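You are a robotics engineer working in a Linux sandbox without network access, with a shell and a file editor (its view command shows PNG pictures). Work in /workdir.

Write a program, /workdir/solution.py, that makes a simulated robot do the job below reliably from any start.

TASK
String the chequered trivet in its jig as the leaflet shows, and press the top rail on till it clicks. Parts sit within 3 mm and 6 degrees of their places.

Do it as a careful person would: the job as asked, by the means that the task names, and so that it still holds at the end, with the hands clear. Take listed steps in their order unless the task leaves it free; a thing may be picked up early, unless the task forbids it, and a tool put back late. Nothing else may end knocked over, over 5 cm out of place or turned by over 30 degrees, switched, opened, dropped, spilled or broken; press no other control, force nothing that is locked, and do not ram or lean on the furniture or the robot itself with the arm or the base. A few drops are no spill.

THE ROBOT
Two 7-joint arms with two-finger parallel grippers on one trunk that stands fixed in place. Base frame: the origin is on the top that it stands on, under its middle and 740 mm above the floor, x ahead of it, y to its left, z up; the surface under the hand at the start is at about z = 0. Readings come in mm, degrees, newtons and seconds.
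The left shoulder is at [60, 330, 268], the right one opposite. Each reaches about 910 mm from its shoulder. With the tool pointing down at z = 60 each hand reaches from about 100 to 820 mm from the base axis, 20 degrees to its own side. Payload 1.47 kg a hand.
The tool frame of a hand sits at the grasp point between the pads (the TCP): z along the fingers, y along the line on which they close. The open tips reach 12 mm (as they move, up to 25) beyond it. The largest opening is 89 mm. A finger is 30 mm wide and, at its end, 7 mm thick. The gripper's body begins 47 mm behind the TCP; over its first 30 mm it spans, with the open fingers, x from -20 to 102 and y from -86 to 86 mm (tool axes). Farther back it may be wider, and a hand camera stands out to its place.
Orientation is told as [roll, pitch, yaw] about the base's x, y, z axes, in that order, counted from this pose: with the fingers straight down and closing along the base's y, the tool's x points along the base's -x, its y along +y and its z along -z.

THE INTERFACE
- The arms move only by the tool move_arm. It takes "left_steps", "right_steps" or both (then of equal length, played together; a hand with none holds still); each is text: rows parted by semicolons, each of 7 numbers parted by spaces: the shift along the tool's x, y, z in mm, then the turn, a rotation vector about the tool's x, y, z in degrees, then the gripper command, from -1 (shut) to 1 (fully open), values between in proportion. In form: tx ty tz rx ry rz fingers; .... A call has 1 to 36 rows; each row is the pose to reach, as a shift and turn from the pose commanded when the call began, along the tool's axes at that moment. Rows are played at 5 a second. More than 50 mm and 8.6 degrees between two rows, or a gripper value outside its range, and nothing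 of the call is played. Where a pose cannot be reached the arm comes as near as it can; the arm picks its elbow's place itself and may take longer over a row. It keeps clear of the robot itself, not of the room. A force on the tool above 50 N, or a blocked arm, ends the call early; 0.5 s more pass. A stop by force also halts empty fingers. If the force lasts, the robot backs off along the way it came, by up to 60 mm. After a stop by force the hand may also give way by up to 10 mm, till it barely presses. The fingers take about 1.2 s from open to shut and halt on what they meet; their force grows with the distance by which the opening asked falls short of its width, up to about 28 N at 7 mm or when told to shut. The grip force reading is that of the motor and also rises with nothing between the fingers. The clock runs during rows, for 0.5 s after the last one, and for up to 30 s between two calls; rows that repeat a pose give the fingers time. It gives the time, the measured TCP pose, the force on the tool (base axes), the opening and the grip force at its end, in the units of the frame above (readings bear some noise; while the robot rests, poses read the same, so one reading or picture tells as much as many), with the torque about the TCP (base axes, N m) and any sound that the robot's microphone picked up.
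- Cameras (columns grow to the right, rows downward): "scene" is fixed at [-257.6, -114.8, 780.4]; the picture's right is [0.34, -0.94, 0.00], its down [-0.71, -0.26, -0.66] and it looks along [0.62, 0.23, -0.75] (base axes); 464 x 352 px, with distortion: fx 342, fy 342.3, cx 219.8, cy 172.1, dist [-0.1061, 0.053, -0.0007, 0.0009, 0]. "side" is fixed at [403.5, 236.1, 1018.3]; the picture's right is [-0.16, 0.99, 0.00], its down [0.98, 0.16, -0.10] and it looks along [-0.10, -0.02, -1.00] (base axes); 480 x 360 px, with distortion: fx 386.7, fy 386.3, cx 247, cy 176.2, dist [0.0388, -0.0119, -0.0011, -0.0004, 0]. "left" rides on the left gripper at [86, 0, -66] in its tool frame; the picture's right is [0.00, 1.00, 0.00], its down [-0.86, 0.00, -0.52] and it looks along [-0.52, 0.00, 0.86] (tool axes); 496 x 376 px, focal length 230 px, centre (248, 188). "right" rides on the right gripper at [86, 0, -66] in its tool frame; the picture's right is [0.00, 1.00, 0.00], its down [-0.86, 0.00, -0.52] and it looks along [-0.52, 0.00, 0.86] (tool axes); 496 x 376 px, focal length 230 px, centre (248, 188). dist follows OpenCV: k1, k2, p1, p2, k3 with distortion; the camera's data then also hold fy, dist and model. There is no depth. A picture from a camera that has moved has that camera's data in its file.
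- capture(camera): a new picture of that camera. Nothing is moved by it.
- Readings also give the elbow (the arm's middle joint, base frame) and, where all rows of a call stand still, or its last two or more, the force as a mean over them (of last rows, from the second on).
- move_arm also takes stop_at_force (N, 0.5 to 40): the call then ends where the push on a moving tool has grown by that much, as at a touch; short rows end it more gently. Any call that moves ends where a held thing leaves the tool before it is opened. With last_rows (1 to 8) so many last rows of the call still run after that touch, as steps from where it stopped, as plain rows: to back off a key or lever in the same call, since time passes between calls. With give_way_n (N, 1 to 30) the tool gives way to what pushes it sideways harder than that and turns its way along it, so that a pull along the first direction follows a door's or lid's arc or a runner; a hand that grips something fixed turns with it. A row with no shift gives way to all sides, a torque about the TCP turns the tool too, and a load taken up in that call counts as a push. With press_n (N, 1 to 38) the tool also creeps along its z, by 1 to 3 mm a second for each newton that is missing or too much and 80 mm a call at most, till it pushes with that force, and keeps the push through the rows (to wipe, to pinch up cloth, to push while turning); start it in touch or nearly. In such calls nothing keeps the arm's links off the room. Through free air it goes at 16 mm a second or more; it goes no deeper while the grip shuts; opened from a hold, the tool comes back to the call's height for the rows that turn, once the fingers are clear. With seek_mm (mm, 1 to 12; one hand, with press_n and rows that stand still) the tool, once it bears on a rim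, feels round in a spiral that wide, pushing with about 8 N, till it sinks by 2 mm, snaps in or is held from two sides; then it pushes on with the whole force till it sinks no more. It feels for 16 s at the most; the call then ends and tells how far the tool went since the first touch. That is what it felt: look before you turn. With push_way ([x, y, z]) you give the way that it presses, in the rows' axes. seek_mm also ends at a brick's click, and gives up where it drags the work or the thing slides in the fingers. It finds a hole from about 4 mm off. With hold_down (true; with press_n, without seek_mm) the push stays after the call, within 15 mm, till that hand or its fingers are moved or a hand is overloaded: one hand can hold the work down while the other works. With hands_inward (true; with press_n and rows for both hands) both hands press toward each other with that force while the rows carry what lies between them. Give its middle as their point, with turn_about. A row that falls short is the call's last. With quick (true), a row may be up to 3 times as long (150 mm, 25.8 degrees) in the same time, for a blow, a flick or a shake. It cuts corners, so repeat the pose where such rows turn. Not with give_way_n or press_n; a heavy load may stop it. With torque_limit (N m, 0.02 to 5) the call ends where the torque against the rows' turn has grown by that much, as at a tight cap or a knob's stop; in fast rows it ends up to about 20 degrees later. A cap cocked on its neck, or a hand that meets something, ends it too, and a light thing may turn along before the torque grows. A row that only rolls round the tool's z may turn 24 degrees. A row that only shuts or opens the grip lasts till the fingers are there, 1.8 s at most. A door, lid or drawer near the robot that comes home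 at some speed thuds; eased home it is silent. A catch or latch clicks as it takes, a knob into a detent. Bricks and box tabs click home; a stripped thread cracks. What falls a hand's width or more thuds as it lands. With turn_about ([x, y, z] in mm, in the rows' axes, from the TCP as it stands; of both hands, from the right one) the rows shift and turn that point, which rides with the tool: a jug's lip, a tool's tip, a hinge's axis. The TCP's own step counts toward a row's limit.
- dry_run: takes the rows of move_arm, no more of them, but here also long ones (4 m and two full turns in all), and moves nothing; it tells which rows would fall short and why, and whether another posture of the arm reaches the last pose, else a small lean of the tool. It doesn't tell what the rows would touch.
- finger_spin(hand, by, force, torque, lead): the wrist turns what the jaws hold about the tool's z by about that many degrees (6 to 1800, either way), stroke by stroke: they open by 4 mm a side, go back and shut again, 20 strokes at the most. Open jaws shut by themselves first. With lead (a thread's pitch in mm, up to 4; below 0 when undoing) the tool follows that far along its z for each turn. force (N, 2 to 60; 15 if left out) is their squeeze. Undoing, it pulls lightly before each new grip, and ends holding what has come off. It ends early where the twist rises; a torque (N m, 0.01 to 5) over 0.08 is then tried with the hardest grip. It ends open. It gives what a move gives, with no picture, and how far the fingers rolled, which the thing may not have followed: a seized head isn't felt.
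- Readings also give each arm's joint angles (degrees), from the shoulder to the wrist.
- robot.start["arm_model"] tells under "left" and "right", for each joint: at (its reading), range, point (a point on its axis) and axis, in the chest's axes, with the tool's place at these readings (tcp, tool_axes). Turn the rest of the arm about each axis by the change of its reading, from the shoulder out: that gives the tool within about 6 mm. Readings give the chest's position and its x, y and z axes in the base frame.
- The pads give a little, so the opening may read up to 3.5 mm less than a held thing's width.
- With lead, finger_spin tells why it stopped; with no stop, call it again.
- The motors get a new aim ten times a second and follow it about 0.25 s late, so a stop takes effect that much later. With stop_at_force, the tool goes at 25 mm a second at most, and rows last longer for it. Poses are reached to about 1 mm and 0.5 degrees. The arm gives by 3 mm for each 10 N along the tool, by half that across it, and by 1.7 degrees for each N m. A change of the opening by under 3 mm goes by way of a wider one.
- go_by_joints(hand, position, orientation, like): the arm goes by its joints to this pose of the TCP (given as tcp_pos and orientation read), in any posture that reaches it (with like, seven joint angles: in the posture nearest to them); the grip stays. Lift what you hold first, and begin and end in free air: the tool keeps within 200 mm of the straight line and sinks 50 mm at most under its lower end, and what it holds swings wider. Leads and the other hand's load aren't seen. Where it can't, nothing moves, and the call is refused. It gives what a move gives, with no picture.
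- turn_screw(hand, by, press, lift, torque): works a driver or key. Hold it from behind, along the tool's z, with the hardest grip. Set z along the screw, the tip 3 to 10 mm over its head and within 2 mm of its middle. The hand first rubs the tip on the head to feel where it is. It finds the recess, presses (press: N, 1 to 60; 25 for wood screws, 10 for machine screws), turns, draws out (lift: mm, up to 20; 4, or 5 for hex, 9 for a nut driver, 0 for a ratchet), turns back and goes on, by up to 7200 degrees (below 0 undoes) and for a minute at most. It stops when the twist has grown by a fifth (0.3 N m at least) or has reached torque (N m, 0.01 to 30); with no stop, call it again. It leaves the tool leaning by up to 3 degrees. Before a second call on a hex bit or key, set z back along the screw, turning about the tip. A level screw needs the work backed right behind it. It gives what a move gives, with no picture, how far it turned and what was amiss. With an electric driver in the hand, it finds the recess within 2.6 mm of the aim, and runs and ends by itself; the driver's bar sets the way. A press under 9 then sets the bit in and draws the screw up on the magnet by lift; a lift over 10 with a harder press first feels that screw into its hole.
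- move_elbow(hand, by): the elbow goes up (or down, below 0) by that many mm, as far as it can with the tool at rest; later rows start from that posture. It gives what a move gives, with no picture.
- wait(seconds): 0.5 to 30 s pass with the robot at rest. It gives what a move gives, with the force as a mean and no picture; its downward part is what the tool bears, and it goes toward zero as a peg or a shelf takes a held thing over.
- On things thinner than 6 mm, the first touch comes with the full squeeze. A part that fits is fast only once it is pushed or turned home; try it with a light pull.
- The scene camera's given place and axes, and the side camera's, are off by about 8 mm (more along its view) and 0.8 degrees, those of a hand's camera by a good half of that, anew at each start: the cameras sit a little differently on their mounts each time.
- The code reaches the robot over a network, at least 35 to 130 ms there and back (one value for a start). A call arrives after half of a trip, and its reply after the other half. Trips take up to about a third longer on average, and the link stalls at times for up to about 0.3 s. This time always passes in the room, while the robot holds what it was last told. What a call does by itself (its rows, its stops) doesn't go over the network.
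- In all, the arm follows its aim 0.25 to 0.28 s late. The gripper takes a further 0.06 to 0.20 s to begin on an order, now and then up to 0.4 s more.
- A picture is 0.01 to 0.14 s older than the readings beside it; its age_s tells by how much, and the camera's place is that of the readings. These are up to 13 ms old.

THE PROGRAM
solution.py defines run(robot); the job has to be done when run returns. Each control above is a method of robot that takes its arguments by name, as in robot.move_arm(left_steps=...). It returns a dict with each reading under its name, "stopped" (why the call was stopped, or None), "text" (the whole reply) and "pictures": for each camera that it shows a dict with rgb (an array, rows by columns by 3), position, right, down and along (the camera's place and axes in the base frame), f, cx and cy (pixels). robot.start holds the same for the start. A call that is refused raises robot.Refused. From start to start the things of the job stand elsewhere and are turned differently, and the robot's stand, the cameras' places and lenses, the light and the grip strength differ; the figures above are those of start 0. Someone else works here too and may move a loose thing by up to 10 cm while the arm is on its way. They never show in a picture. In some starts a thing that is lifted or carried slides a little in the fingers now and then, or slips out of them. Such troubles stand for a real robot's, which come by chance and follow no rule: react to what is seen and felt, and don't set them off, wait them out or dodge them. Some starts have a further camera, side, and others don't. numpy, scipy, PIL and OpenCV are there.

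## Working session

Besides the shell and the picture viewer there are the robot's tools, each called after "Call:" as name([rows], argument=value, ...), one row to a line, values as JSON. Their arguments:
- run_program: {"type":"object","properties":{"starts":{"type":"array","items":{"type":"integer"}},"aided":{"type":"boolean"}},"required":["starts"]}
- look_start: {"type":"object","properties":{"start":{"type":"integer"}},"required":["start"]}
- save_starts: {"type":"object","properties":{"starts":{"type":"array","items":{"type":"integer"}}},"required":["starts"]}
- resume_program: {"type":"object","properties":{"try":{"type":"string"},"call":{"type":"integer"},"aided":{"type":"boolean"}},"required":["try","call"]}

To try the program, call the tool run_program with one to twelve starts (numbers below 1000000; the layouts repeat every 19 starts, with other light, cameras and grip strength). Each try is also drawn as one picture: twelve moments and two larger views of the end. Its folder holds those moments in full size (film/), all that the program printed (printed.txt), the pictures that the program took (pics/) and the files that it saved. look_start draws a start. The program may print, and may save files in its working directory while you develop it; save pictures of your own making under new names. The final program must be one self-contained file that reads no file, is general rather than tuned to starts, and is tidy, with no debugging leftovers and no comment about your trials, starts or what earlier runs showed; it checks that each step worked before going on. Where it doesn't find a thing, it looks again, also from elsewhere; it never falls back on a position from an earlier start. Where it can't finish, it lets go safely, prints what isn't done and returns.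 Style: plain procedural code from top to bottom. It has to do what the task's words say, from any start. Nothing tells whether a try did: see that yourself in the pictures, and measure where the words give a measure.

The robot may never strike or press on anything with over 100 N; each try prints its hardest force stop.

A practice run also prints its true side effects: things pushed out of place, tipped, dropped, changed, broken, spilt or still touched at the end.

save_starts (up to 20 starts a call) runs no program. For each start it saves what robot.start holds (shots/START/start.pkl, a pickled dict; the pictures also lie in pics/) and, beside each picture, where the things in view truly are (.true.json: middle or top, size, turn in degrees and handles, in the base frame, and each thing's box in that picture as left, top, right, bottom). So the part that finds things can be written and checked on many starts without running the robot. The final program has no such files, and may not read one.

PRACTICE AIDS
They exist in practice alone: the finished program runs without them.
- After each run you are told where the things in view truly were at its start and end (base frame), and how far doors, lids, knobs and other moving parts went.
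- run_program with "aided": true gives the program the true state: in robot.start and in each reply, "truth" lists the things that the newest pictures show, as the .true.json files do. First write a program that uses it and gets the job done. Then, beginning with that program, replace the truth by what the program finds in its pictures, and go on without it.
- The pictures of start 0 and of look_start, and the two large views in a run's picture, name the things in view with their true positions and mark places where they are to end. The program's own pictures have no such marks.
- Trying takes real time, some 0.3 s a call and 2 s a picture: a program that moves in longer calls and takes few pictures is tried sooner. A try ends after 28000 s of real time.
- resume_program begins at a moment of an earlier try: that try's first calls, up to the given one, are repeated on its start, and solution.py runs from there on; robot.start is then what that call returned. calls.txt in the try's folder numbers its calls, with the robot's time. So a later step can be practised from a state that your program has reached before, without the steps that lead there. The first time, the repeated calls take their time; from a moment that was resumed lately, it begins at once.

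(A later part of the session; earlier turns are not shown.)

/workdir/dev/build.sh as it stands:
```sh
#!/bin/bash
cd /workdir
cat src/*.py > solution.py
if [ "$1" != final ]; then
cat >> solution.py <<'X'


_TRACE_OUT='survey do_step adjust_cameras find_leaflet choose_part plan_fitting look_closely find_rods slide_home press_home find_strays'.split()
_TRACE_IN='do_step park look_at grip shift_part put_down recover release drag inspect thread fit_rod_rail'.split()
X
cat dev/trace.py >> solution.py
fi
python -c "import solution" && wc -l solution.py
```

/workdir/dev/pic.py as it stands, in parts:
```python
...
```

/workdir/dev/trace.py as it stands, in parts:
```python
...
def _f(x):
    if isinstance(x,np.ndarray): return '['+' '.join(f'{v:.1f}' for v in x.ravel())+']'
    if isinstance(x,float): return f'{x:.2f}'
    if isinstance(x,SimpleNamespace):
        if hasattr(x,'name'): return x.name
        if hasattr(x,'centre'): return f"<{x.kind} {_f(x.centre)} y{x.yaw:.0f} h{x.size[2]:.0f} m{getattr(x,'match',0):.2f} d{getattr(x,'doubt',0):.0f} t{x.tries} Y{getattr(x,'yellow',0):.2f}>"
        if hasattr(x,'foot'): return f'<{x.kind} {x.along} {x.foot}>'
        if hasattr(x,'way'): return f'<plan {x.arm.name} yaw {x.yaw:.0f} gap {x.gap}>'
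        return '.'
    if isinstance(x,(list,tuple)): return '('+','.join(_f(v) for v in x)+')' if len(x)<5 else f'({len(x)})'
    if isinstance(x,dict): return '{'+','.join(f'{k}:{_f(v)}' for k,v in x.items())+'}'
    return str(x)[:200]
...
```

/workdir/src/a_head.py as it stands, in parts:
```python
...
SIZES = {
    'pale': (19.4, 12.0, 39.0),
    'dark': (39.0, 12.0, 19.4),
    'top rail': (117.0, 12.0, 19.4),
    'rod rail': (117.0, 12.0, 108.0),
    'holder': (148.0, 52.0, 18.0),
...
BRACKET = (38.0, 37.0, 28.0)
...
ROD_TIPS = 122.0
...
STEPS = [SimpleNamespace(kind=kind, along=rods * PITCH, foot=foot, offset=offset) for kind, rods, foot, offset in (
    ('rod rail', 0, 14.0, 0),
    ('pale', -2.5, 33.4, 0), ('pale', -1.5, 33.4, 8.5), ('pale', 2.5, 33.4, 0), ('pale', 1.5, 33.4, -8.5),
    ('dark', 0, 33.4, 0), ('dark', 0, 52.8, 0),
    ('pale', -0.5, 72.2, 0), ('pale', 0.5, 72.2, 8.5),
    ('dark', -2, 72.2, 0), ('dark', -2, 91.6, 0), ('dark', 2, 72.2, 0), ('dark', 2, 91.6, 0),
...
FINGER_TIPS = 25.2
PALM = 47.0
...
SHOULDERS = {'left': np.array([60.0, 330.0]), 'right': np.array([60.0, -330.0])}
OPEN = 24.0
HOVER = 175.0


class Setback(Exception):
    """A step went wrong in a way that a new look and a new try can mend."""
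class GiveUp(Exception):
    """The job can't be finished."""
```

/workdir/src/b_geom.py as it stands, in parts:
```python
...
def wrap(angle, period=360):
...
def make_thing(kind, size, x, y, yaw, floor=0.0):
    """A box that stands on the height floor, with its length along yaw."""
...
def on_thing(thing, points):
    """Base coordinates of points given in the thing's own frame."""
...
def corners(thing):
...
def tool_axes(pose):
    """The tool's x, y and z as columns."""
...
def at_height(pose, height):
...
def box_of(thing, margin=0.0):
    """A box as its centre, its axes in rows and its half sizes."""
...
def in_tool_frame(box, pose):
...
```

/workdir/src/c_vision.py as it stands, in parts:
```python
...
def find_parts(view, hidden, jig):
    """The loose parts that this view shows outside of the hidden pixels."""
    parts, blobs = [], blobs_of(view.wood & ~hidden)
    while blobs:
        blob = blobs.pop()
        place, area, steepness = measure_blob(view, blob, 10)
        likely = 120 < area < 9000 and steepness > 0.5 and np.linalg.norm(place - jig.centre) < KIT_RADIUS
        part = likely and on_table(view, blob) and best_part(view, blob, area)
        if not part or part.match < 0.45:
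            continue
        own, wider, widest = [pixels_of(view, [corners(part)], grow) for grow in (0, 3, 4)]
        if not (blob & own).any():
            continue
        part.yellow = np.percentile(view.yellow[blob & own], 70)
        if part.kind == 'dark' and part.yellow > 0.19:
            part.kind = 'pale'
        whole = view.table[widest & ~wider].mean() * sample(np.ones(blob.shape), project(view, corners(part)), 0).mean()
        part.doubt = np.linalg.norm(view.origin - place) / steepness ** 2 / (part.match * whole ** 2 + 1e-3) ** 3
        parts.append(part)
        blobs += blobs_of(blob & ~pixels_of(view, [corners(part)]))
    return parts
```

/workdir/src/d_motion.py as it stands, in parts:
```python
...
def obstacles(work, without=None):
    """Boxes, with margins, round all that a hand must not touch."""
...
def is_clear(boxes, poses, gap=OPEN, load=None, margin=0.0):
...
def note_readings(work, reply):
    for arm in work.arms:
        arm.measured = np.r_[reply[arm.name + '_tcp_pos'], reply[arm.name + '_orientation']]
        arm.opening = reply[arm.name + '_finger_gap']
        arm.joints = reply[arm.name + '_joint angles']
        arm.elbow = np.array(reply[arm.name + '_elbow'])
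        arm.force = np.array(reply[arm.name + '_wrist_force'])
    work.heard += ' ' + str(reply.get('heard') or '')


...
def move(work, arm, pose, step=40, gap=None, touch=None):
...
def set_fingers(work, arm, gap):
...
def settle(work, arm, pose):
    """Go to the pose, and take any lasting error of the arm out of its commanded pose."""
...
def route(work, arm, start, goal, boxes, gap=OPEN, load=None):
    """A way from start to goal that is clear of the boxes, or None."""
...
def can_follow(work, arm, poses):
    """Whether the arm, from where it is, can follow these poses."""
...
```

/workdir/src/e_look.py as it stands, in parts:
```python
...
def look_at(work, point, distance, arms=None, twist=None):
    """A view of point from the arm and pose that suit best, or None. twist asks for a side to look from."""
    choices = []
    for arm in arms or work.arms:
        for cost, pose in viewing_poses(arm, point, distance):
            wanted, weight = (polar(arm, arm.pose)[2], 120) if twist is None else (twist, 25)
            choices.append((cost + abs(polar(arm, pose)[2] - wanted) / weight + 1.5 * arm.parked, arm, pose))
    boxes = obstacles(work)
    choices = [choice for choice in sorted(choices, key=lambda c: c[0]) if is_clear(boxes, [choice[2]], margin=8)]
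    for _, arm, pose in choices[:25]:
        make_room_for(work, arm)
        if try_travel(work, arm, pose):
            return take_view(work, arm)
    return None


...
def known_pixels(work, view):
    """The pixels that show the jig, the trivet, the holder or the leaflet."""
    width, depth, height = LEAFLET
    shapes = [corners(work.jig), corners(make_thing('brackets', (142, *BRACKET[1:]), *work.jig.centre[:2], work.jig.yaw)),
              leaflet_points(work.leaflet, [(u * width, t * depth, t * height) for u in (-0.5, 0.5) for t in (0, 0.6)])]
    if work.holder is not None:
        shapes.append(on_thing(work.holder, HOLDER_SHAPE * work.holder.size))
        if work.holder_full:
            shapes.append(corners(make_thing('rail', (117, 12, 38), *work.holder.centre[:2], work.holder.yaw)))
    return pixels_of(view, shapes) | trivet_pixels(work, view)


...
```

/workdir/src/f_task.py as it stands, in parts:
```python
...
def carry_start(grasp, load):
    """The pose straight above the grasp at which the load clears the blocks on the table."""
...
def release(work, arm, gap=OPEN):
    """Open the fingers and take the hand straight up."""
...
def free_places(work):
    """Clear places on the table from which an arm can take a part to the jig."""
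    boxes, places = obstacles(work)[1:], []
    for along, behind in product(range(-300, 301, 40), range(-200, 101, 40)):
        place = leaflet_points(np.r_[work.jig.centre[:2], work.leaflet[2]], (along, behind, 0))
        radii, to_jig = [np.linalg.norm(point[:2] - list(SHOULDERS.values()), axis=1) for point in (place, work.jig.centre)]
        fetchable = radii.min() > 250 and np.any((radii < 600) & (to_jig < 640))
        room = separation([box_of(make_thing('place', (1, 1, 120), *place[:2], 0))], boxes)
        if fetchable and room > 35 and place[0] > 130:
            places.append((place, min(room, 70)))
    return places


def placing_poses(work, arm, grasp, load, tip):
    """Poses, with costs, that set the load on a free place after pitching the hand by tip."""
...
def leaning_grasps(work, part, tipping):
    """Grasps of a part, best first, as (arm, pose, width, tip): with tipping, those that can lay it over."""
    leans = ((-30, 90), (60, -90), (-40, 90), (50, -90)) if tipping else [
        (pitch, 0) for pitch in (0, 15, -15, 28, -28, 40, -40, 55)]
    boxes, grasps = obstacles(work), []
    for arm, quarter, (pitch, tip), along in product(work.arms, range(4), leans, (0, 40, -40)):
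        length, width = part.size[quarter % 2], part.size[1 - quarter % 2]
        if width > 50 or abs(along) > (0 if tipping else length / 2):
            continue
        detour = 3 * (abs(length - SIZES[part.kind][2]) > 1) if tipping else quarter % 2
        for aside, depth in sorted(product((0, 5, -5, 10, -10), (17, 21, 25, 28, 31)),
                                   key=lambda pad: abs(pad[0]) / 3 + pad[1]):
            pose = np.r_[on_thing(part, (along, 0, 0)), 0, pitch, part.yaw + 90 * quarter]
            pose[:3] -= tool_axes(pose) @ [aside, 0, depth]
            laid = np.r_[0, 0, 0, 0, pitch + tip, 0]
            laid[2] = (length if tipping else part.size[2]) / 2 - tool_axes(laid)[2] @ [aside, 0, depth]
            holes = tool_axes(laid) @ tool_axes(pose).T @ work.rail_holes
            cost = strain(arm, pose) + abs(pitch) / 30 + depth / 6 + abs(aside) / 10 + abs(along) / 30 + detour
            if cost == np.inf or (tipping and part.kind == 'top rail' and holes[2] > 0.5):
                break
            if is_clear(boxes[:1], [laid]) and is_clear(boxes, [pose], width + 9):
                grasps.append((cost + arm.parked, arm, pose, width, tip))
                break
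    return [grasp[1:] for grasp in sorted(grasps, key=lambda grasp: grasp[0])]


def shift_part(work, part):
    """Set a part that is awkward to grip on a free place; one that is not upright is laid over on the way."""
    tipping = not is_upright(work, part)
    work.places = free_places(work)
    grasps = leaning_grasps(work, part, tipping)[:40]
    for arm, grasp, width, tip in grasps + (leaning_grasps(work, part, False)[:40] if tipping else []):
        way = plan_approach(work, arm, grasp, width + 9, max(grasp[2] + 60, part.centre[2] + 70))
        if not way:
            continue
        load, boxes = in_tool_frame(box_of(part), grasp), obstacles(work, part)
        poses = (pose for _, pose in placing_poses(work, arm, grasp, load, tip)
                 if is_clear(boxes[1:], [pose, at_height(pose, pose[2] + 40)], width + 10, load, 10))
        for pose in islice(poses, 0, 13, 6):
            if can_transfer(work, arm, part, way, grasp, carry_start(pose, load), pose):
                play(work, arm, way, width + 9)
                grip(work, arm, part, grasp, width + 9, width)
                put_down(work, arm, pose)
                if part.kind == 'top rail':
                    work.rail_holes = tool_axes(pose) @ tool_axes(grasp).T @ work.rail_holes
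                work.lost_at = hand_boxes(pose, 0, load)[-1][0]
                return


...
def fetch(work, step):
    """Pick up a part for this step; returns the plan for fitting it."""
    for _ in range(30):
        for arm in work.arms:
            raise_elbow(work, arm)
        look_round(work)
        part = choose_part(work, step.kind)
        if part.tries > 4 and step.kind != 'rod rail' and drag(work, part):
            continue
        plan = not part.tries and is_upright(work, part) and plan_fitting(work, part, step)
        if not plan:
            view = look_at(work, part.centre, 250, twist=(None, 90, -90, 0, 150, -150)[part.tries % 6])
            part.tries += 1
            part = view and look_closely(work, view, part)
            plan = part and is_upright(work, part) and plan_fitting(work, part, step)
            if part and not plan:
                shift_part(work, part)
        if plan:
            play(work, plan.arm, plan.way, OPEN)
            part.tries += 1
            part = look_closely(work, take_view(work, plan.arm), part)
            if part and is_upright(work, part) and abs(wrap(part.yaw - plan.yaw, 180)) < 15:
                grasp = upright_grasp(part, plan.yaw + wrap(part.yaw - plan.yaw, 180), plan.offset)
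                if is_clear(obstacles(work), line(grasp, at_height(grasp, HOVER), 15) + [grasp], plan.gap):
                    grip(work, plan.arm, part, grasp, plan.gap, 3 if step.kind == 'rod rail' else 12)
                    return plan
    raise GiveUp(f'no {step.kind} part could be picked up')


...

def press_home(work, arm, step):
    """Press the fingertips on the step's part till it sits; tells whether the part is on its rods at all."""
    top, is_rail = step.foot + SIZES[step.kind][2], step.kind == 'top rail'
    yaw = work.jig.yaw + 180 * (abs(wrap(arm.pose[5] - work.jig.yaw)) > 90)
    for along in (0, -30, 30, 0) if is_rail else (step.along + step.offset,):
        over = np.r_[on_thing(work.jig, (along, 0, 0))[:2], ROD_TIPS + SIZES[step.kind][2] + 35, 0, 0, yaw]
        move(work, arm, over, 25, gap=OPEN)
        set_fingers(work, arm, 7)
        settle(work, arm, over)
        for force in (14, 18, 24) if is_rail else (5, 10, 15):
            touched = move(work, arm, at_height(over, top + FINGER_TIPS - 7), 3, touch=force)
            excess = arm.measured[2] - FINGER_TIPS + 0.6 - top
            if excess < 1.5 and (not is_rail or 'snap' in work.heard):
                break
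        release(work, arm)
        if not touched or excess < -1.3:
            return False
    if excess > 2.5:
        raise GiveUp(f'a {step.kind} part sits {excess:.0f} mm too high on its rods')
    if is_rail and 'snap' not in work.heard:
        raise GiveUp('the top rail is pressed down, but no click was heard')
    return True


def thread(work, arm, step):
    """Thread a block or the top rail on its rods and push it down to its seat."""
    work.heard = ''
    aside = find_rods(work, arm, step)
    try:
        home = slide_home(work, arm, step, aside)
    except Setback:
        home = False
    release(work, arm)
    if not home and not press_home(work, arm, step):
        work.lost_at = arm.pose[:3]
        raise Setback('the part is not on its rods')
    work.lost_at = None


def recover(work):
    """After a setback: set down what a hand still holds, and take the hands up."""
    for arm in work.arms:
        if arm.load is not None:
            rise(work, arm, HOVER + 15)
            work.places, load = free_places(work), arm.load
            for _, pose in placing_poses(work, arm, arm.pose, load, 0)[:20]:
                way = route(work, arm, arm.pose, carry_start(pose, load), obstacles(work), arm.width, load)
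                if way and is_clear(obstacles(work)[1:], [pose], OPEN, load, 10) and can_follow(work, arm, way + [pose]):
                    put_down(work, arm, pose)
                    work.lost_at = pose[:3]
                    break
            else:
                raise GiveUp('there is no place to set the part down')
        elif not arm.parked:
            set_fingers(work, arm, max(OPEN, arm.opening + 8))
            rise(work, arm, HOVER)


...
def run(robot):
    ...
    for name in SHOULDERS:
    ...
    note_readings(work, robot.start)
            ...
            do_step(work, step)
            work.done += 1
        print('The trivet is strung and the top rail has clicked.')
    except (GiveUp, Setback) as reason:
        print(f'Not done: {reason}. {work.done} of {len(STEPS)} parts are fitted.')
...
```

```bash
cd /workdir && awk '/DROP top/{n++} n>=1' runs/022_start25/out.txt | awk '$1>=904' | grep -v '^[0-9]* *#' | cut -c1-220 | head -90; python dev/pic.py 'look_closely . <top rail' runs/022_start25
```

```text
904 << look_closely . <top rail [414.4 -178.4 9.7] y170 h19 m0.98 d317 t1 Y0.12> = <top rail [414.0 -178.7 9.7] y170 h19 m0.96 d313 t1 Y0.19>
904 << choose_part top rail = <top rail [414.0 -178.7 9.7] y170 h19 m0.96 d313 t1 Y0.19>
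904 >> look_at [414.0 -178.7 9.7] 250
906 << look_closely . <top rail [414.0 -178.7 9.7] y170 h19 m0.96 d313 t2 Y0.19> = <top rail [414.0 -178.3 9.7] y170 h19 m0.97 d282 t2 Y0.12>
906 >> shift_part <top rail [414.0 -178.3 9.7] y170 h19 m0.97 d282 t2 Y0.12>
909 >> grip left <top rail [414.0 -178.3 9.7] y170 h19 m0.97 d282 t2 Y0.12> [404.5 -176.6 30.9 0.0 50.0 170.1] 21.00 12.00
916 >> put_down left [272.8 -133.0 68.2 0.0 -40.0 202.3]
924 >> release left 22.00
926 >> inspect [253.2 -141.0 58.5] 300 (<jig [329.9 40.4 7.0] y90 h14 m0.00 d0 t0 Y0.00>)
926 >> look_at [253.2 -141.0 0.0] 300
929 << find_strays . <jig [329.9 40.4 7.0] y90 h14 m0.00 d0 t0 Y0.00> = (<stray [330.5 -32.6 20.0] y0 h12 m0.00 d0 t0 Y0.00>)
929 >> drag <stray [330.5 -32.6 20.0] y0 h12 m0.00 d0 t0 Y0.00>
929 << choose_part top rail = <top rail [253.6 -140.8 58.5] y23 h117 m0.93 d424 t0 Y0.22>
929 >> look_at [253.6 -140.8 58.5] 250
932 << look_closely . <top rail [253.6 -140.8 58.5] y23 h117 m0.93 d424 t1 Y0.22> = <top rail [253.7 -140.5 58.5] y23 h117 m0.99 d315 t1 Y0.18>
932 >> shift_part <top rail [253.7 -140.5 58.5] y23 h117 m0.99 d315 t1 Y0.18>
936 >> grip left <top rail [253.7 -140.5 58.5] y23 h117 m0.99 d315 t1 Y0.18> [243.7 -116.9 66.9 0.0 50.0 113.0] 28.40 19.40
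944 >> put_down left [214.8 -69.6 31.6 0.0 -40.0 111.2]
952 >> release left 29.40
955 >> inspect [211.8 -61.8 6.0] 300 (<jig [329.9 40.4 7.0] y90 h14 m0.00 d0 t0 Y0.00>)
955 >> look_at [211.8 -61.8 0.0] 300
958 << find_strays . <jig [329.9 40.4 7.0] y90 h14 m0.00 d0 t0 Y0.00> = ()
958 << choose_part top rail = <top rail [211.1 -61.6 6.0] y110 h12 m0.99 d305 t0 Y0.21>
958 >> look_at [211.1 -61.6 6.0] 250
959 << look_closely . <top rail [211.1 -61.6 6.0] y110 h12 m0.99 d305 t1 Y0.21> = <top rail [211.2 -61.9 6.0] y110 h12 m0.99 d271 t1 Y0.22>
959 >> shift_part <top rail [211.2 -61.9 6.0] y110 h12 m0.99 d271 t1 Y0.22>
963 >> grip left <top rail [211.2 -61.9 6.0] y110 h12 m0.99 d271 t1 Y0.22> [212.5 -65.5 32.7 0.0 -30.0 110.4] 28.40 19.40
971 >> put_down left [282.9 -156.0 62.3 0.0 60.0 114.6]
979 >> release left 29.40
981 >> inspect [294.0 -180.3 58.5] 300 (<jig [329.9 40.4 7.0] y90 h14 m0.00 d0 t0 Y0.00>)
981 >> look_at [294.0 -180.3 0.0] 300
983 << find_strays . <jig [329.9 40.4 7.0] y90 h14 m0.00 d0 t0 Y0.00> = ()
983 << choose_part top rail = <top rail [293.7 -180.6 58.5] y25 h117 m0.99 d303 t0 Y0.19>
983 >> look_at [293.7 -180.6 58.5] 250
984 << look_closely . <top rail [293.7 -180.6 58.5] y25 h117 m0.99 d303 t1 Y0.19> = <top rail [293.6 -180.6 58.5] y25 h117 m0.99 d315 t1 Y0.20>
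984 >> shift_part <top rail [293.6 -180.6 58.5] y25 h117 m0.99 d315 t1 Y0.20>
987 >> grip left <top rail [293.6 -180.6 58.5] y25 h117 m0.99 d315 t1 Y0.20> [282.7 -157.5 66.9 0.0 50.0 115.3] 28.40 19.40
997 >> put_down left [214.8 -69.6 31.6 0.0 -40.0 111.2]
1004 >> release left 29.40
1007 >> inspect [211.8 -61.8 6.0] 300 (<jig [329.9 40.4 7.0] y90 h14 m0.00 d0 t0 Y0.00>)
1007 >> look_at [211.8 -61.8 0.0] 300
1009 << find_strays . <jig [329.9 40.4 7.0] y90 h14 m0.00 d0 t0 Y0.00> = ()
1009 << choose_part top rail = <top rail [211.6 -63.0 6.0] y111 h12 m0.99 d304 t0 Y0.21>
1009 >> look_at [211.6 -63.0 6.0] 250
1011 << look_closely . <top rail [211.6 -63.0 6.0] y111 h12 m0.99 d304 t1 Y0.21> = <top rail [211.2 -63.2 6.0] y111 h12 m0.99 d270 t1 Y0.22>
1011 >> shift_part <top rail [211.2 -63.2 6.0] y111 h12 m0.99 d270 t1 Y0.22>
1014 >> grip left <top rail [211.2 -63.2 6.0] y111 h12 m0.99 d270 t1 Y0.22> [212.6 -66.7 32.7 0.0 -30.0 111.0] 28.40 19.40
1021 >> put_down left [282.9 -156.0 62.3 0.0 60.0 114.6]
1028 >> release left 29.40
1031 >> inspect [294.0 -180.3 58.5] 300 (<jig [329.9 40.4 7.0] y90 h14 m0.00 d0 t0 Y0.00>)
1031 >> look_at [294.0 -180.3 0.0] 300
1034 << find_strays . <jig [329.9 40.4 7.0] y90 h14 m0.00 d0 t0 Y0.00> = ()
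1034 << choose_part top rail = <top rail [294.0 -180.6 58.5] y25 h117 m0.99 d304 t0 Y0.19>
1034 >> look_at [294.0 -180.6 58.5] 250
1034 << look_closely . <top rail [294.0 -180.6 58.5] y25 h117 m0.99 d304 t1 Y0.19> = <top rail [294.1 -180.7 58.5] y25 h117 m0.99 d314 t1 Y0.19>
1034 >> shift_part <top rail [294.1 -180.7 58.5] y25 h117 m0.99 d314 t1 Y0.19>
1037 >> grip left <top rail [294.1 -180.7 58.5] y25 h117 m0.99 d314 t1 Y0.19> [283.3 -157.5 66.9 0.0 50.0 114.8] 28.40 19.40
1046 >> put_down left [214.8 -69.6 31.6 0.0 -40.0 111.2]
1054 >> release left 29.40
1056 >> inspect [211.8 -61.8 6.0] 300 (<jig [329.9 40.4 7.0] y90 h14 m0.00 d0 t0 Y0.00>)
1056 >> look_at [211.8 -61.8 0.0] 300
1059 << find_strays . <jig [329.9 40.4 7.0] y90 h14 m0.00 d0 t0 Y0.00> = ()
1059 << choose_part top rail = <top rail [212.2 -61.5 6.0] y111 h12 m0.99 d304 t0 Y0.21>
1059 >> look_at [212.2 -61.5 6.0] 250
1060 << look_closely . <top rail [212.2 -61.5 6.0] y111 h12 m0.99 d304 t1 Y0.21> = <top rail [212.1 -61.6 6.0] y111 h12 m0.99 d270 t1 Y0.22>
1060 >> shift_part <top rail [212.1 -61.6 6.0] y111 h12 m0.99 d270 t1 Y0.22>
1064 >> grip left <top rail [212.1 -61.6 6.0] y111 h12 m0.99 d270 t1 Y0.22> [213.4 -65.2 32.7 0.0 -30.0 110.7] 28.40 19.40
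1071 >> put_down left [282.9 -156.0 62.3 0.0 60.0 114.6]
1078 >> release left 29.40
1081 >> inspect [294.0 -180.3 58.5] 300 (<jig [329.9 40.4 7.0] y90 h14 m0.00 d0 t0 Y0.00>)
1081 >> look_at [294.0 -180.3 0.0] 300
1083 << find_strays . <jig [329.9 40.4 7.0] y90 h14 m0.00 d0 t0 Y0.00> = ()
1083 << choose_part top rail = <top rail [294.2 -180.1 58.5] y25 h117 m0.99 d307 t0 Y0.20>
1083 >> look_at [294.2 -180.1 58.5] 250
1084 << look_closely . <top rail [294.2 -180.1 58.5] y25 h117 m0.99 d307 t1 Y0.20> = <top rail [294.2 -180.1 58.5] y25 h117 m0.99 d317 t1 Y0.20>
1084 >> shift_part <top rail [294.2 -180.1 58.5] y25 h117 m0.99 d317 t1 Y0.20>
1086 >> grip left <top rail [294.2 -180.1 58.5] y25 h117 m0.99 d317 t1 Y0.20> [283.5 -156.9 66.9 0.0 50.0 114.8] 28.40 19.40
1096 >> put_down left [214.8 -69.6 31.6 0.0 -40.0 111.2]
1104 >> release left 29.40
1107 >> inspect [211.8 -61.8 6.0] 300 (<jig [329.9 40.4 7.0] y90 h14 m0.00 d0 t0 Y0.00>)
1107 >> look_at [211.8 -61.8 0.0] 300
1110 << find_strays . <jig [329.9 40.4 7.0] y90 h14 m0.00 d0 t0 Y0.00> = ()
1110 << choose_part top rail = <top rail [210.9 -60.2 6.0] y111 h12 m0.99 d306 t0 Y0.21>
1110 >> look_at [210.9 -60.2 6.0] 250
1111 << look_closely . <top rail [210.9 -60.2 6.0] y111 h12 m0.99 d306 t1 Y0.21> = <top rail [210.5 -59.9 6.0] y111 h12 m0.99 d271 t1 Y0.22>
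1111 >> shift_part <top rail [210.5 -59.9 6.0] y111 h12 m0.99 d271 t1 Y0.22>
1114 >> grip left <top rail [210.5 -59.9 6.0] y111 h12 m0.99 d271 t1 Y0.22> [211.9 -63.5 32.7 0.0 -30.0 110.7] 28.40 19.40
1122 >> put_down left [282.9 -156.0 62.3 0.0 60.0 114.6]
1130 >> release left 29.40
1133 >> inspect [294.0 -180.3 58.5] 300 (<jig [329.9 40.4 7.0] y90 h14 m0.00 d0 t0 Y0.00>)
runs/022_start25/pics/592_left.png runs/022_start25/pics/617_left.png runs/022_start25/pics/637_left.png runs/022_start25/pics/658_left.png runs/022_start25/pics/682_left.png runs/022_start25/pics/704_left.png runs/022_start25/pics/707_left.png runs/022_start25/pics/730_left.png runs/022_start25/pics/751_left.png runs/022_start25/pics/773_left.png runs/022_start25/pics/795_left.png runs/022_start25/pics/815_left.png runs/022_start25/pics/836_left.png runs/022_start25/pics/858_left.png runs/022_start25/pics/881_left.png runs/022_start25/pics/904_left.png runs/022_start25/pics/927_left.png runs/022_start25/pics/949_left.png runs/022_start25/pics/972_left.png runs/022_start25/pics/995_left.png runs/022_start25/pics/1015_left.png runs/022_start25/pics/1035_left.png runs/022_start25/pics/1058_left.png runs/022_start25/pics/1078_left.png runs/022_start25/pics/1100_left.png runs/022_start25/pics/1122_left.png runs/022_start25/pics/1143_left.png runs/022_start25/pics/1163_left.png runs/022_start25/pics/1186_left.png runs/022_start25/pics/1207_left.png runs/022_start25/pics/1229_left.png runs/022_start25/pics/1251_left.png
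```

```bash
cd /workdir && grep -l 'press_home' runs/0[12]*/out.txt | while read f; do echo "== $f"; grep -B8 '<< press_home' $f | grep -E 'TOUCH|press_home|HEARD| (5|10|15|14|18|24)  *$' | cut -c1-170; done | head -80; echo; for f in runs/01[0-9]*/out.txt runs/02[01]*/out.txt; do awk -v f=$f '/>> do_step/{s=$0} /left the tool|slipped out/{ if(!p[s]++) print f, s}' $f; done
```

```text
== runs/017_start11/out.txt
272   #167 mv l 36 [330.6, -9.9, 77.0] [0.2, 0.3, 89.8] F [-0.1, -0.1, 0.0] gap 6.8 J [10, 10, 42, 135, -11, 37, -31] 5 TOUCH 
275 << press_home left <dark 0.0 33.4> = True
== runs/017_start4/out.txt
507   #347 mv r 23 [279.9, -21.1, 110.1] [0.1, 0.0, -90.1] F [-0.2, 0.2, 0.0] gap 7.9 J [47, -6, 8, 145, 1, 41, -36] 5  
509 << press_home right <dark 39.0 72.2> = False
== runs/021_start14/out.txt
303   #178 mv r 36 [329.8, -59.2, 77.0] [0.1, 0.0, -90.1] F [-0.6, -0.2, 0.1] gap 6.8 J [31, -1, 14, 146, 0, 34, -45] 5 TOUCH 
306 << press_home right <dark 0.0 33.4> = True
== runs/021_start15/out.txt
190   #125 mv l 36 [328.5, -11.8, 92.4] [-0.3, 0.1, 90.1] F [0.1, -0.2, -0.8] gap 8.0 J [65, 6, -13, 135, 2, 39, -39] 5  
193 << press_home left <pale 48.75 33.4> = False
337   #227 mv r 36 [329.9, -60.6, 77.1] [0.0, 0.0, -90.0] F [-0.2, -0.5, 1.4] gap 6.8 J [33, -1, 12, 146, 0, 35, -45] 5 TOUCH 
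340 << press_home right <dark 0.0 33.4> = True
== runs/021_start9/out.txt
136   #84 mv r 36 [279.8, -109.1, 91.2] [0.3, 0.1, -89.8] F [-0.6, 0.6, -0.5] gap 8.0 J [32, -17, 15, 160, 7, 37, -50] 5  
139 << press_home right <pale -48.75 33.4> = False
== runs/022_start20/out.txt
212   #137 mv l 36 [329.2, 38.2, 96.6] [-0.1, 0.0, 89.6] F [-0.1, 0.5, 1.5] gap 8.1 J [36, -1, 12, 143, 0, 39, -43] 5 TOUCH 
214 << press_home left <pale 48.75 33.4> = True
== runs/022_start23/out.txt
339   #226 mv r 36 [280.2, -59.7, 76.9] [0.0, 0.0, -90.5] F [0.8, 0.1, 0.4] gap 6.8 J [37, -7, 14, 153, 3, 34, -41] 5 TOUCH 
341 << press_home right <dark 0.0 33.4> = True
404   #272 mv l 23 [280.7, -69.6, 134.6] [0.0, 0.0, 89.5] F [0.3, -0.1, 2.1] gap 8.1 J [37, 5, 24, 128, -3, 48, -27] 5 TOUCH 
407 << press_home left <pale -9.75 72.2> = True
515   #360 mv l 23 [280.3, -42.5, 134.5] [-0.1, 0.0, 89.5] F [1.1, 1.5, 1.7] gap 8.0 J [-74, -1, 134, 133, 0, 46, -31] 5 TOUCH 
517 << press_home left <pale 9.75 72.2> = False
== runs/022_start24/out.txt
394   #264 mv l 16 [330.1, -99.4, 134.7] [-0.2, 0.1, 89.9] F [-0.9, -0.2, 1.6] gap 2.9 J [30, 15, 29, 116, -10, 51, -25] 5 TOUCH 
397 << press_home left <dark -39.0 91.6> = True
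572   #405 mv r 10 [331.6, -59.4, 154.0] [0.1, 0.2, -90.2] F [-0.8, -2.7, 12.5] gap 8.4 J [55, -11, -10, 142, -2, 49, -43] 14  HEARD snap
575 << press_home right <top rail 0.0 111.0> = False
== runs/022_start25/out.txt
273   #185 mv r 36 [330.5, 89.8, 96.3] [0.1, 0.0, -90.1] F [0.5, 0.0, 0.7] gap 8.0 J [-86, -20, 142, 120, 17, 46, -45] 5 TOUCH 
275 << press_home right <pale 48.75 33.4> = True
764   #533 mv r 16 [329.4, 79.2, 134.9] [0.1, -0.1, -90.1] F [-0.8, 0.1, 0.8] gap 7.5 J [-88, -13, 144, 120, 10, 50, -40] 5 TOUCH 
766 << press_home right <dark 39.0 91.6> = True
== runs/022_start29/out.txt
165   #101 mv l 36 [329.2, -8.6, 96.6] [0.2, -0.2, 90.0] F [0.0, -0.2, 1.2] gap 8.1 J [25, 6, 27, 135, -4, 40, -36] 5 TOUCH 
168 << press_home left <pale -48.75 33.4> = True
284   #192 mv l 36 [329.4, 39.3, 77.1] [0.0, 0.4, 90.0] F [0.7, -0.2, 0.5] gap 2.9 J [19, 2, 28, 144, -1, 35, -42] 5 TOUCH 
286 << press_home left <dark 0.0 33.4> = True
316   #217 mv l 29 [329.6, 39.8, 96.3] [-0.1, 0.3, 90.0] F [-0.4, -0.3, 1.1] gap 3.1 J [19, -2, 28, 143, 2, 38, -44] 5 TOUCH 
319 << press_home left <dark 0.0 52.8> = True

runs/017_start3/out.txt 180 >> do_step <pale 48.75 33.4>
runs/017_start3/out.txt 258 >> do_step <dark 0.0 33.4>
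runs/017_start4/out.txt 476 >> do_step <dark 39.0 72.2>
runs/021_start12/out.txt 532 >> do_step <dark 39.0 72.2>
runs/021_start18/out.txt 246 >> do_step <dark 0.0 52.8>
```

```bash
cd /workdir && n=0; for f in runs/0[01][0-9]*/out.txt runs/02[01]*/out.txt; do n=$((n+1)); awk -v f=$f '/>> do_step/{s=$4" "$5" "$6} /HEARD thud|left the tool/{ if(!p[s]++) print f, s, $1}' $f; done; echo total $n; ls runs | wc -l
```

```text
runs/009_start150/out.txt  back
runs/009_start17/out.txt  carry
runs/017_start3/out.txt <pale 48.75 33.4> 204
runs/017_start3/out.txt <dark 0.0 33.4> 289
runs/017_start4/out.txt <dark 39.0 72.2> 496
runs/020_start1/out.txt <pale -29.25 33.4> 196
runs/020_start10/out.txt <pale -29.25 33.4> 271
runs/020_start11/out.txt <pale -29.25 33.4> 182
runs/021_start12/out.txt <dark 39.0 72.2> 606
runs/021_start15/out.txt <pale 48.75 33.4> 178
runs/021_start18/out.txt <dark 0.0 52.8> 262
runs/021_start9/out.txt <pale -48.75 33.4> 124
total 42
59
```

```bash
cd /workdir && python - <<'E'
import re
p='src/f_task.py'; s=open(p).read()
old=s[s.index('def press_home('):s.index('def thread(')]
new='''def over_trivet(work, arm, along):
    """The pose from which the fingers go down onto this place along the trivet."""
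    yaw = work.jig.yaw + 180 * (abs(wrap(arm.pose[5] - work.jig.yaw)) > 90)
    return np.r_[on_thing(work.jig, (along, 0, 0))[:2], ROD_TIPS + 65, 0, 0, yaw]


def press_home(work, arm, step):
    """Press the fingertips on the step's part till it sits; tells whether the part is on its rods at all."""
    seated, is_rail = step.foot + SIZES[step.kind][2] + FINGER_TIPS - 1.2, step.kind == 'top rail'
    for along in (0, -30, 30, 0) if is_rail else (step.along + step.offset,):
        over = over_trivet(work, arm, along)
        move(work, arm, over, 25, gap=OPEN)
        set_fingers(work, arm, 7)
        settle(work, arm, over)
        for force in (14, 18, 24) if is_rail else (5, 10, 15):
            move(work, arm, at_height(over, seated - 7), 3, touch=force)
            excess = arm.measured[2] - seated
            if excess < 2 and (not is_rail or 'snap' in work.heard) or excess < -4:
                break
        release(work, arm)
        if excess < -4:
            return False
    if excess > 2.5:
        raise GiveUp(f'a {step.kind} part sits {excess:.0f} mm too high on its rods')
    if is_rail and 'snap' not in work.heard:
        raise GiveUp('the top rail is pressed down, but no click was heard')
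    return True


'''
s=s.replace(old,new)
s=s.replace('''def recover(work):''','''def square_up(work):
    """Pinch the finished trivet at both ends, so that the pale blocks, which can turn on their rods, lie flush."""
    arm = min(work.arms, key=lambda arm: arm.parked)
    for along in (-43, 43):
        over = over_trivet(work, arm, along)
        move(work, arm, over, 25, gap=30)
        settle(work, arm, over)
        if not move(work, arm, at_height(over, STEPS[-1].foot + SIZES['top rail'][2] - PALM + 4), 5, touch=5):
            set_fingers(work, arm, 0)
        release(work, arm, 30)


def recover(work):''')
s=s.replace('''            work.done += 1
''','''            work.done += 1
        square_up(work)
''')
s=s.replace("detour = 3 * (abs(","detour = 12 * (abs(")
s=s.replace('''                 if is_clear(boxes[1:], [pose, at_height(pose, pose[2] + 40)], width + 10, load, 10))''','''                 if tool_axes(pose)[0] @ holes < 0.3
                 and is_clear(boxes[1:], [pose, at_height(pose, pose[2] + 40)], width + 10, load, 10))''')
s=s.replace('''        load, boxes = in_tool_frame(box_of(part), grasp), obstacles(work, part)
''','''        load, boxes = in_tool_frame(box_of(part), grasp), obstacles(work, part)
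        # A top rail is laid on its holes from the side opposite them, so they must not face away from the robot.
        holes = work.rail_holes @ tool_axes(grasp) * (part.kind == 'top rail')
''')
s=s.replace("work.rail_holes = tool_axes(pose) @ tool_axes(grasp).T @ work.rail_holes\n                work.lost_at","work.rail_holes = tool_axes(pose) @ holes\n                work.lost_at")
s=s.replace('''    for _ in range(30):
        for arm in work.arms:
            raise_elbow''','''    deadline = work.clock + PATIENCE
    while work.clock < deadline:
        for arm in work.arms:
            raise_elbow''')
open(p,'w').write(s)
E
grep -n "clock\|PATIENCE" src/*.py
```

```text
src/f_task.py:286:    deadline = work.clock + PATIENCE
src/f_task.py:287:    while work.clock < deadline:
```

```bash
cd /workdir && python - <<'E'
p='src/f_task.py'; s=open(p).read()
s=s.replace('''    deadline = work.clock + PATIENCE
    while work.clock < deadline:
''','''    for _ in range(30):
''')
open(p,'w').write(s)
p='src/e_look.py'; s=open(p).read()
s=s.replace('''    choices = []
    for arm in arms or work.arms:''','''    if work.clock > TIME_LIMIT:
        raise GiveUp('the search for a part takes too long')
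    choices = []
    for arm in arms or work.arms:''')
open(p,'w').write(s)
p='src/d_motion.py'; s=open(p).read()
s=s.replace('''    work.heard += ''','''    work.clock = reply['time_s']
    work.heard += ''')
open(p,'w').write(s)
p='src/a_head.py'; s=open(p).read()
s=s.replace('''HOVER = 175.0
''','''HOVER = 175.0

TIME_LIMIT = 3000.0  # seconds
''')
open(p,'w').write(s)
p='src/c_vision.py'; s=open(p).read()
s=s.replace('''        part.yellow = np.percentile(view.yellow[blob & own], 70)
        if part.kind == 'dark' and part.yellow > 0.19:''','''        if part.kind == 'dark' and np.percentile(view.yellow[blob & own], 70) > 0.19:''')
open(p,'w').write(s)
E
awk 'length>120{print FILENAME": "FNR": "length}' src/*.py; sed -i "s/ Y{getattr(x,'yellow',0):.2f}//" dev/trace.py; sed -i "s/thread fit_rod_rail'/thread fit_rod_rail square_up'/" dev/build.sh; grep -n "name=='do_step'" dev/trace.py
```

```text
src/e_look.py: 49: 122
src/f_task.py: 137: 124
src/f_task.py: 443: 121
28:        if name=='do_step':
```

```bash
cd /workdir && python - <<'E'
p='src/e_look.py'; s=open(p).read()
s=s.replace('''    shapes = [corners(work.jig), corners(make_thing('brackets', (142, *BRACKET[1:]), *work.jig.centre[:2], work.jig.yaw)),
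''','''    brackets = make_thing('brackets', (142, *BRACKET[1:]), *work.jig.centre[:2], work.jig.yaw)
    shapes = [corners(work.jig), corners(brackets),
''')
open(p,'w').write(s)
p='src/f_task.py'; s=open(p).read()
s=s.replace('''        radii, to_jig = [np.linalg.norm(point[:2] - list(SHOULDERS.values()), axis=1) for point in (place, work.jig.centre)]
''','''        radii, to_jig = [np.linalg.norm(point[:2] - shoulders, axis=1) for point in (place, work.jig.centre)]
''')
s=s.replace('''    boxes, places = obstacles(work)[1:], []
    for along, behind''','''    boxes, shoulders, places = obstacles(work)[1:], list(SHOULDERS.values()), []
    for along, behind''')
s=s.replace('''            work.places, load = free_places(work), arm.load
            for _, pose in placing_poses(work, arm, arm.pose, load, 0)[:20]:
                way = route(work, arm, arm.pose, carry_start(pose, load), obstacles(work), arm.width, load)
                if way and is_clear(obstacles(work)[1:], [pose], OPEN, load, 10) and can_follow(work, arm, way + [pose]):
''','''            work.places, boxes, load = free_places(work), obstacles(work), arm.load
            for _, pose in placing_poses(work, arm, arm.pose, load, 0)[:20]:
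                way = route(work, arm, arm.pose, carry_start(pose, load), boxes, arm.width, load)
                if way and is_clear(boxes[1:], [pose], OPEN, load, 10) and can_follow(work, arm, way + [pose]):
''')
open(p,'w').write(s)
E
awk 'length>120{print FILENAME": "FNR": "length}' src/*.py; dev/build.sh; cp -r src bak/src_023
```

```text
1436 solution.py
```

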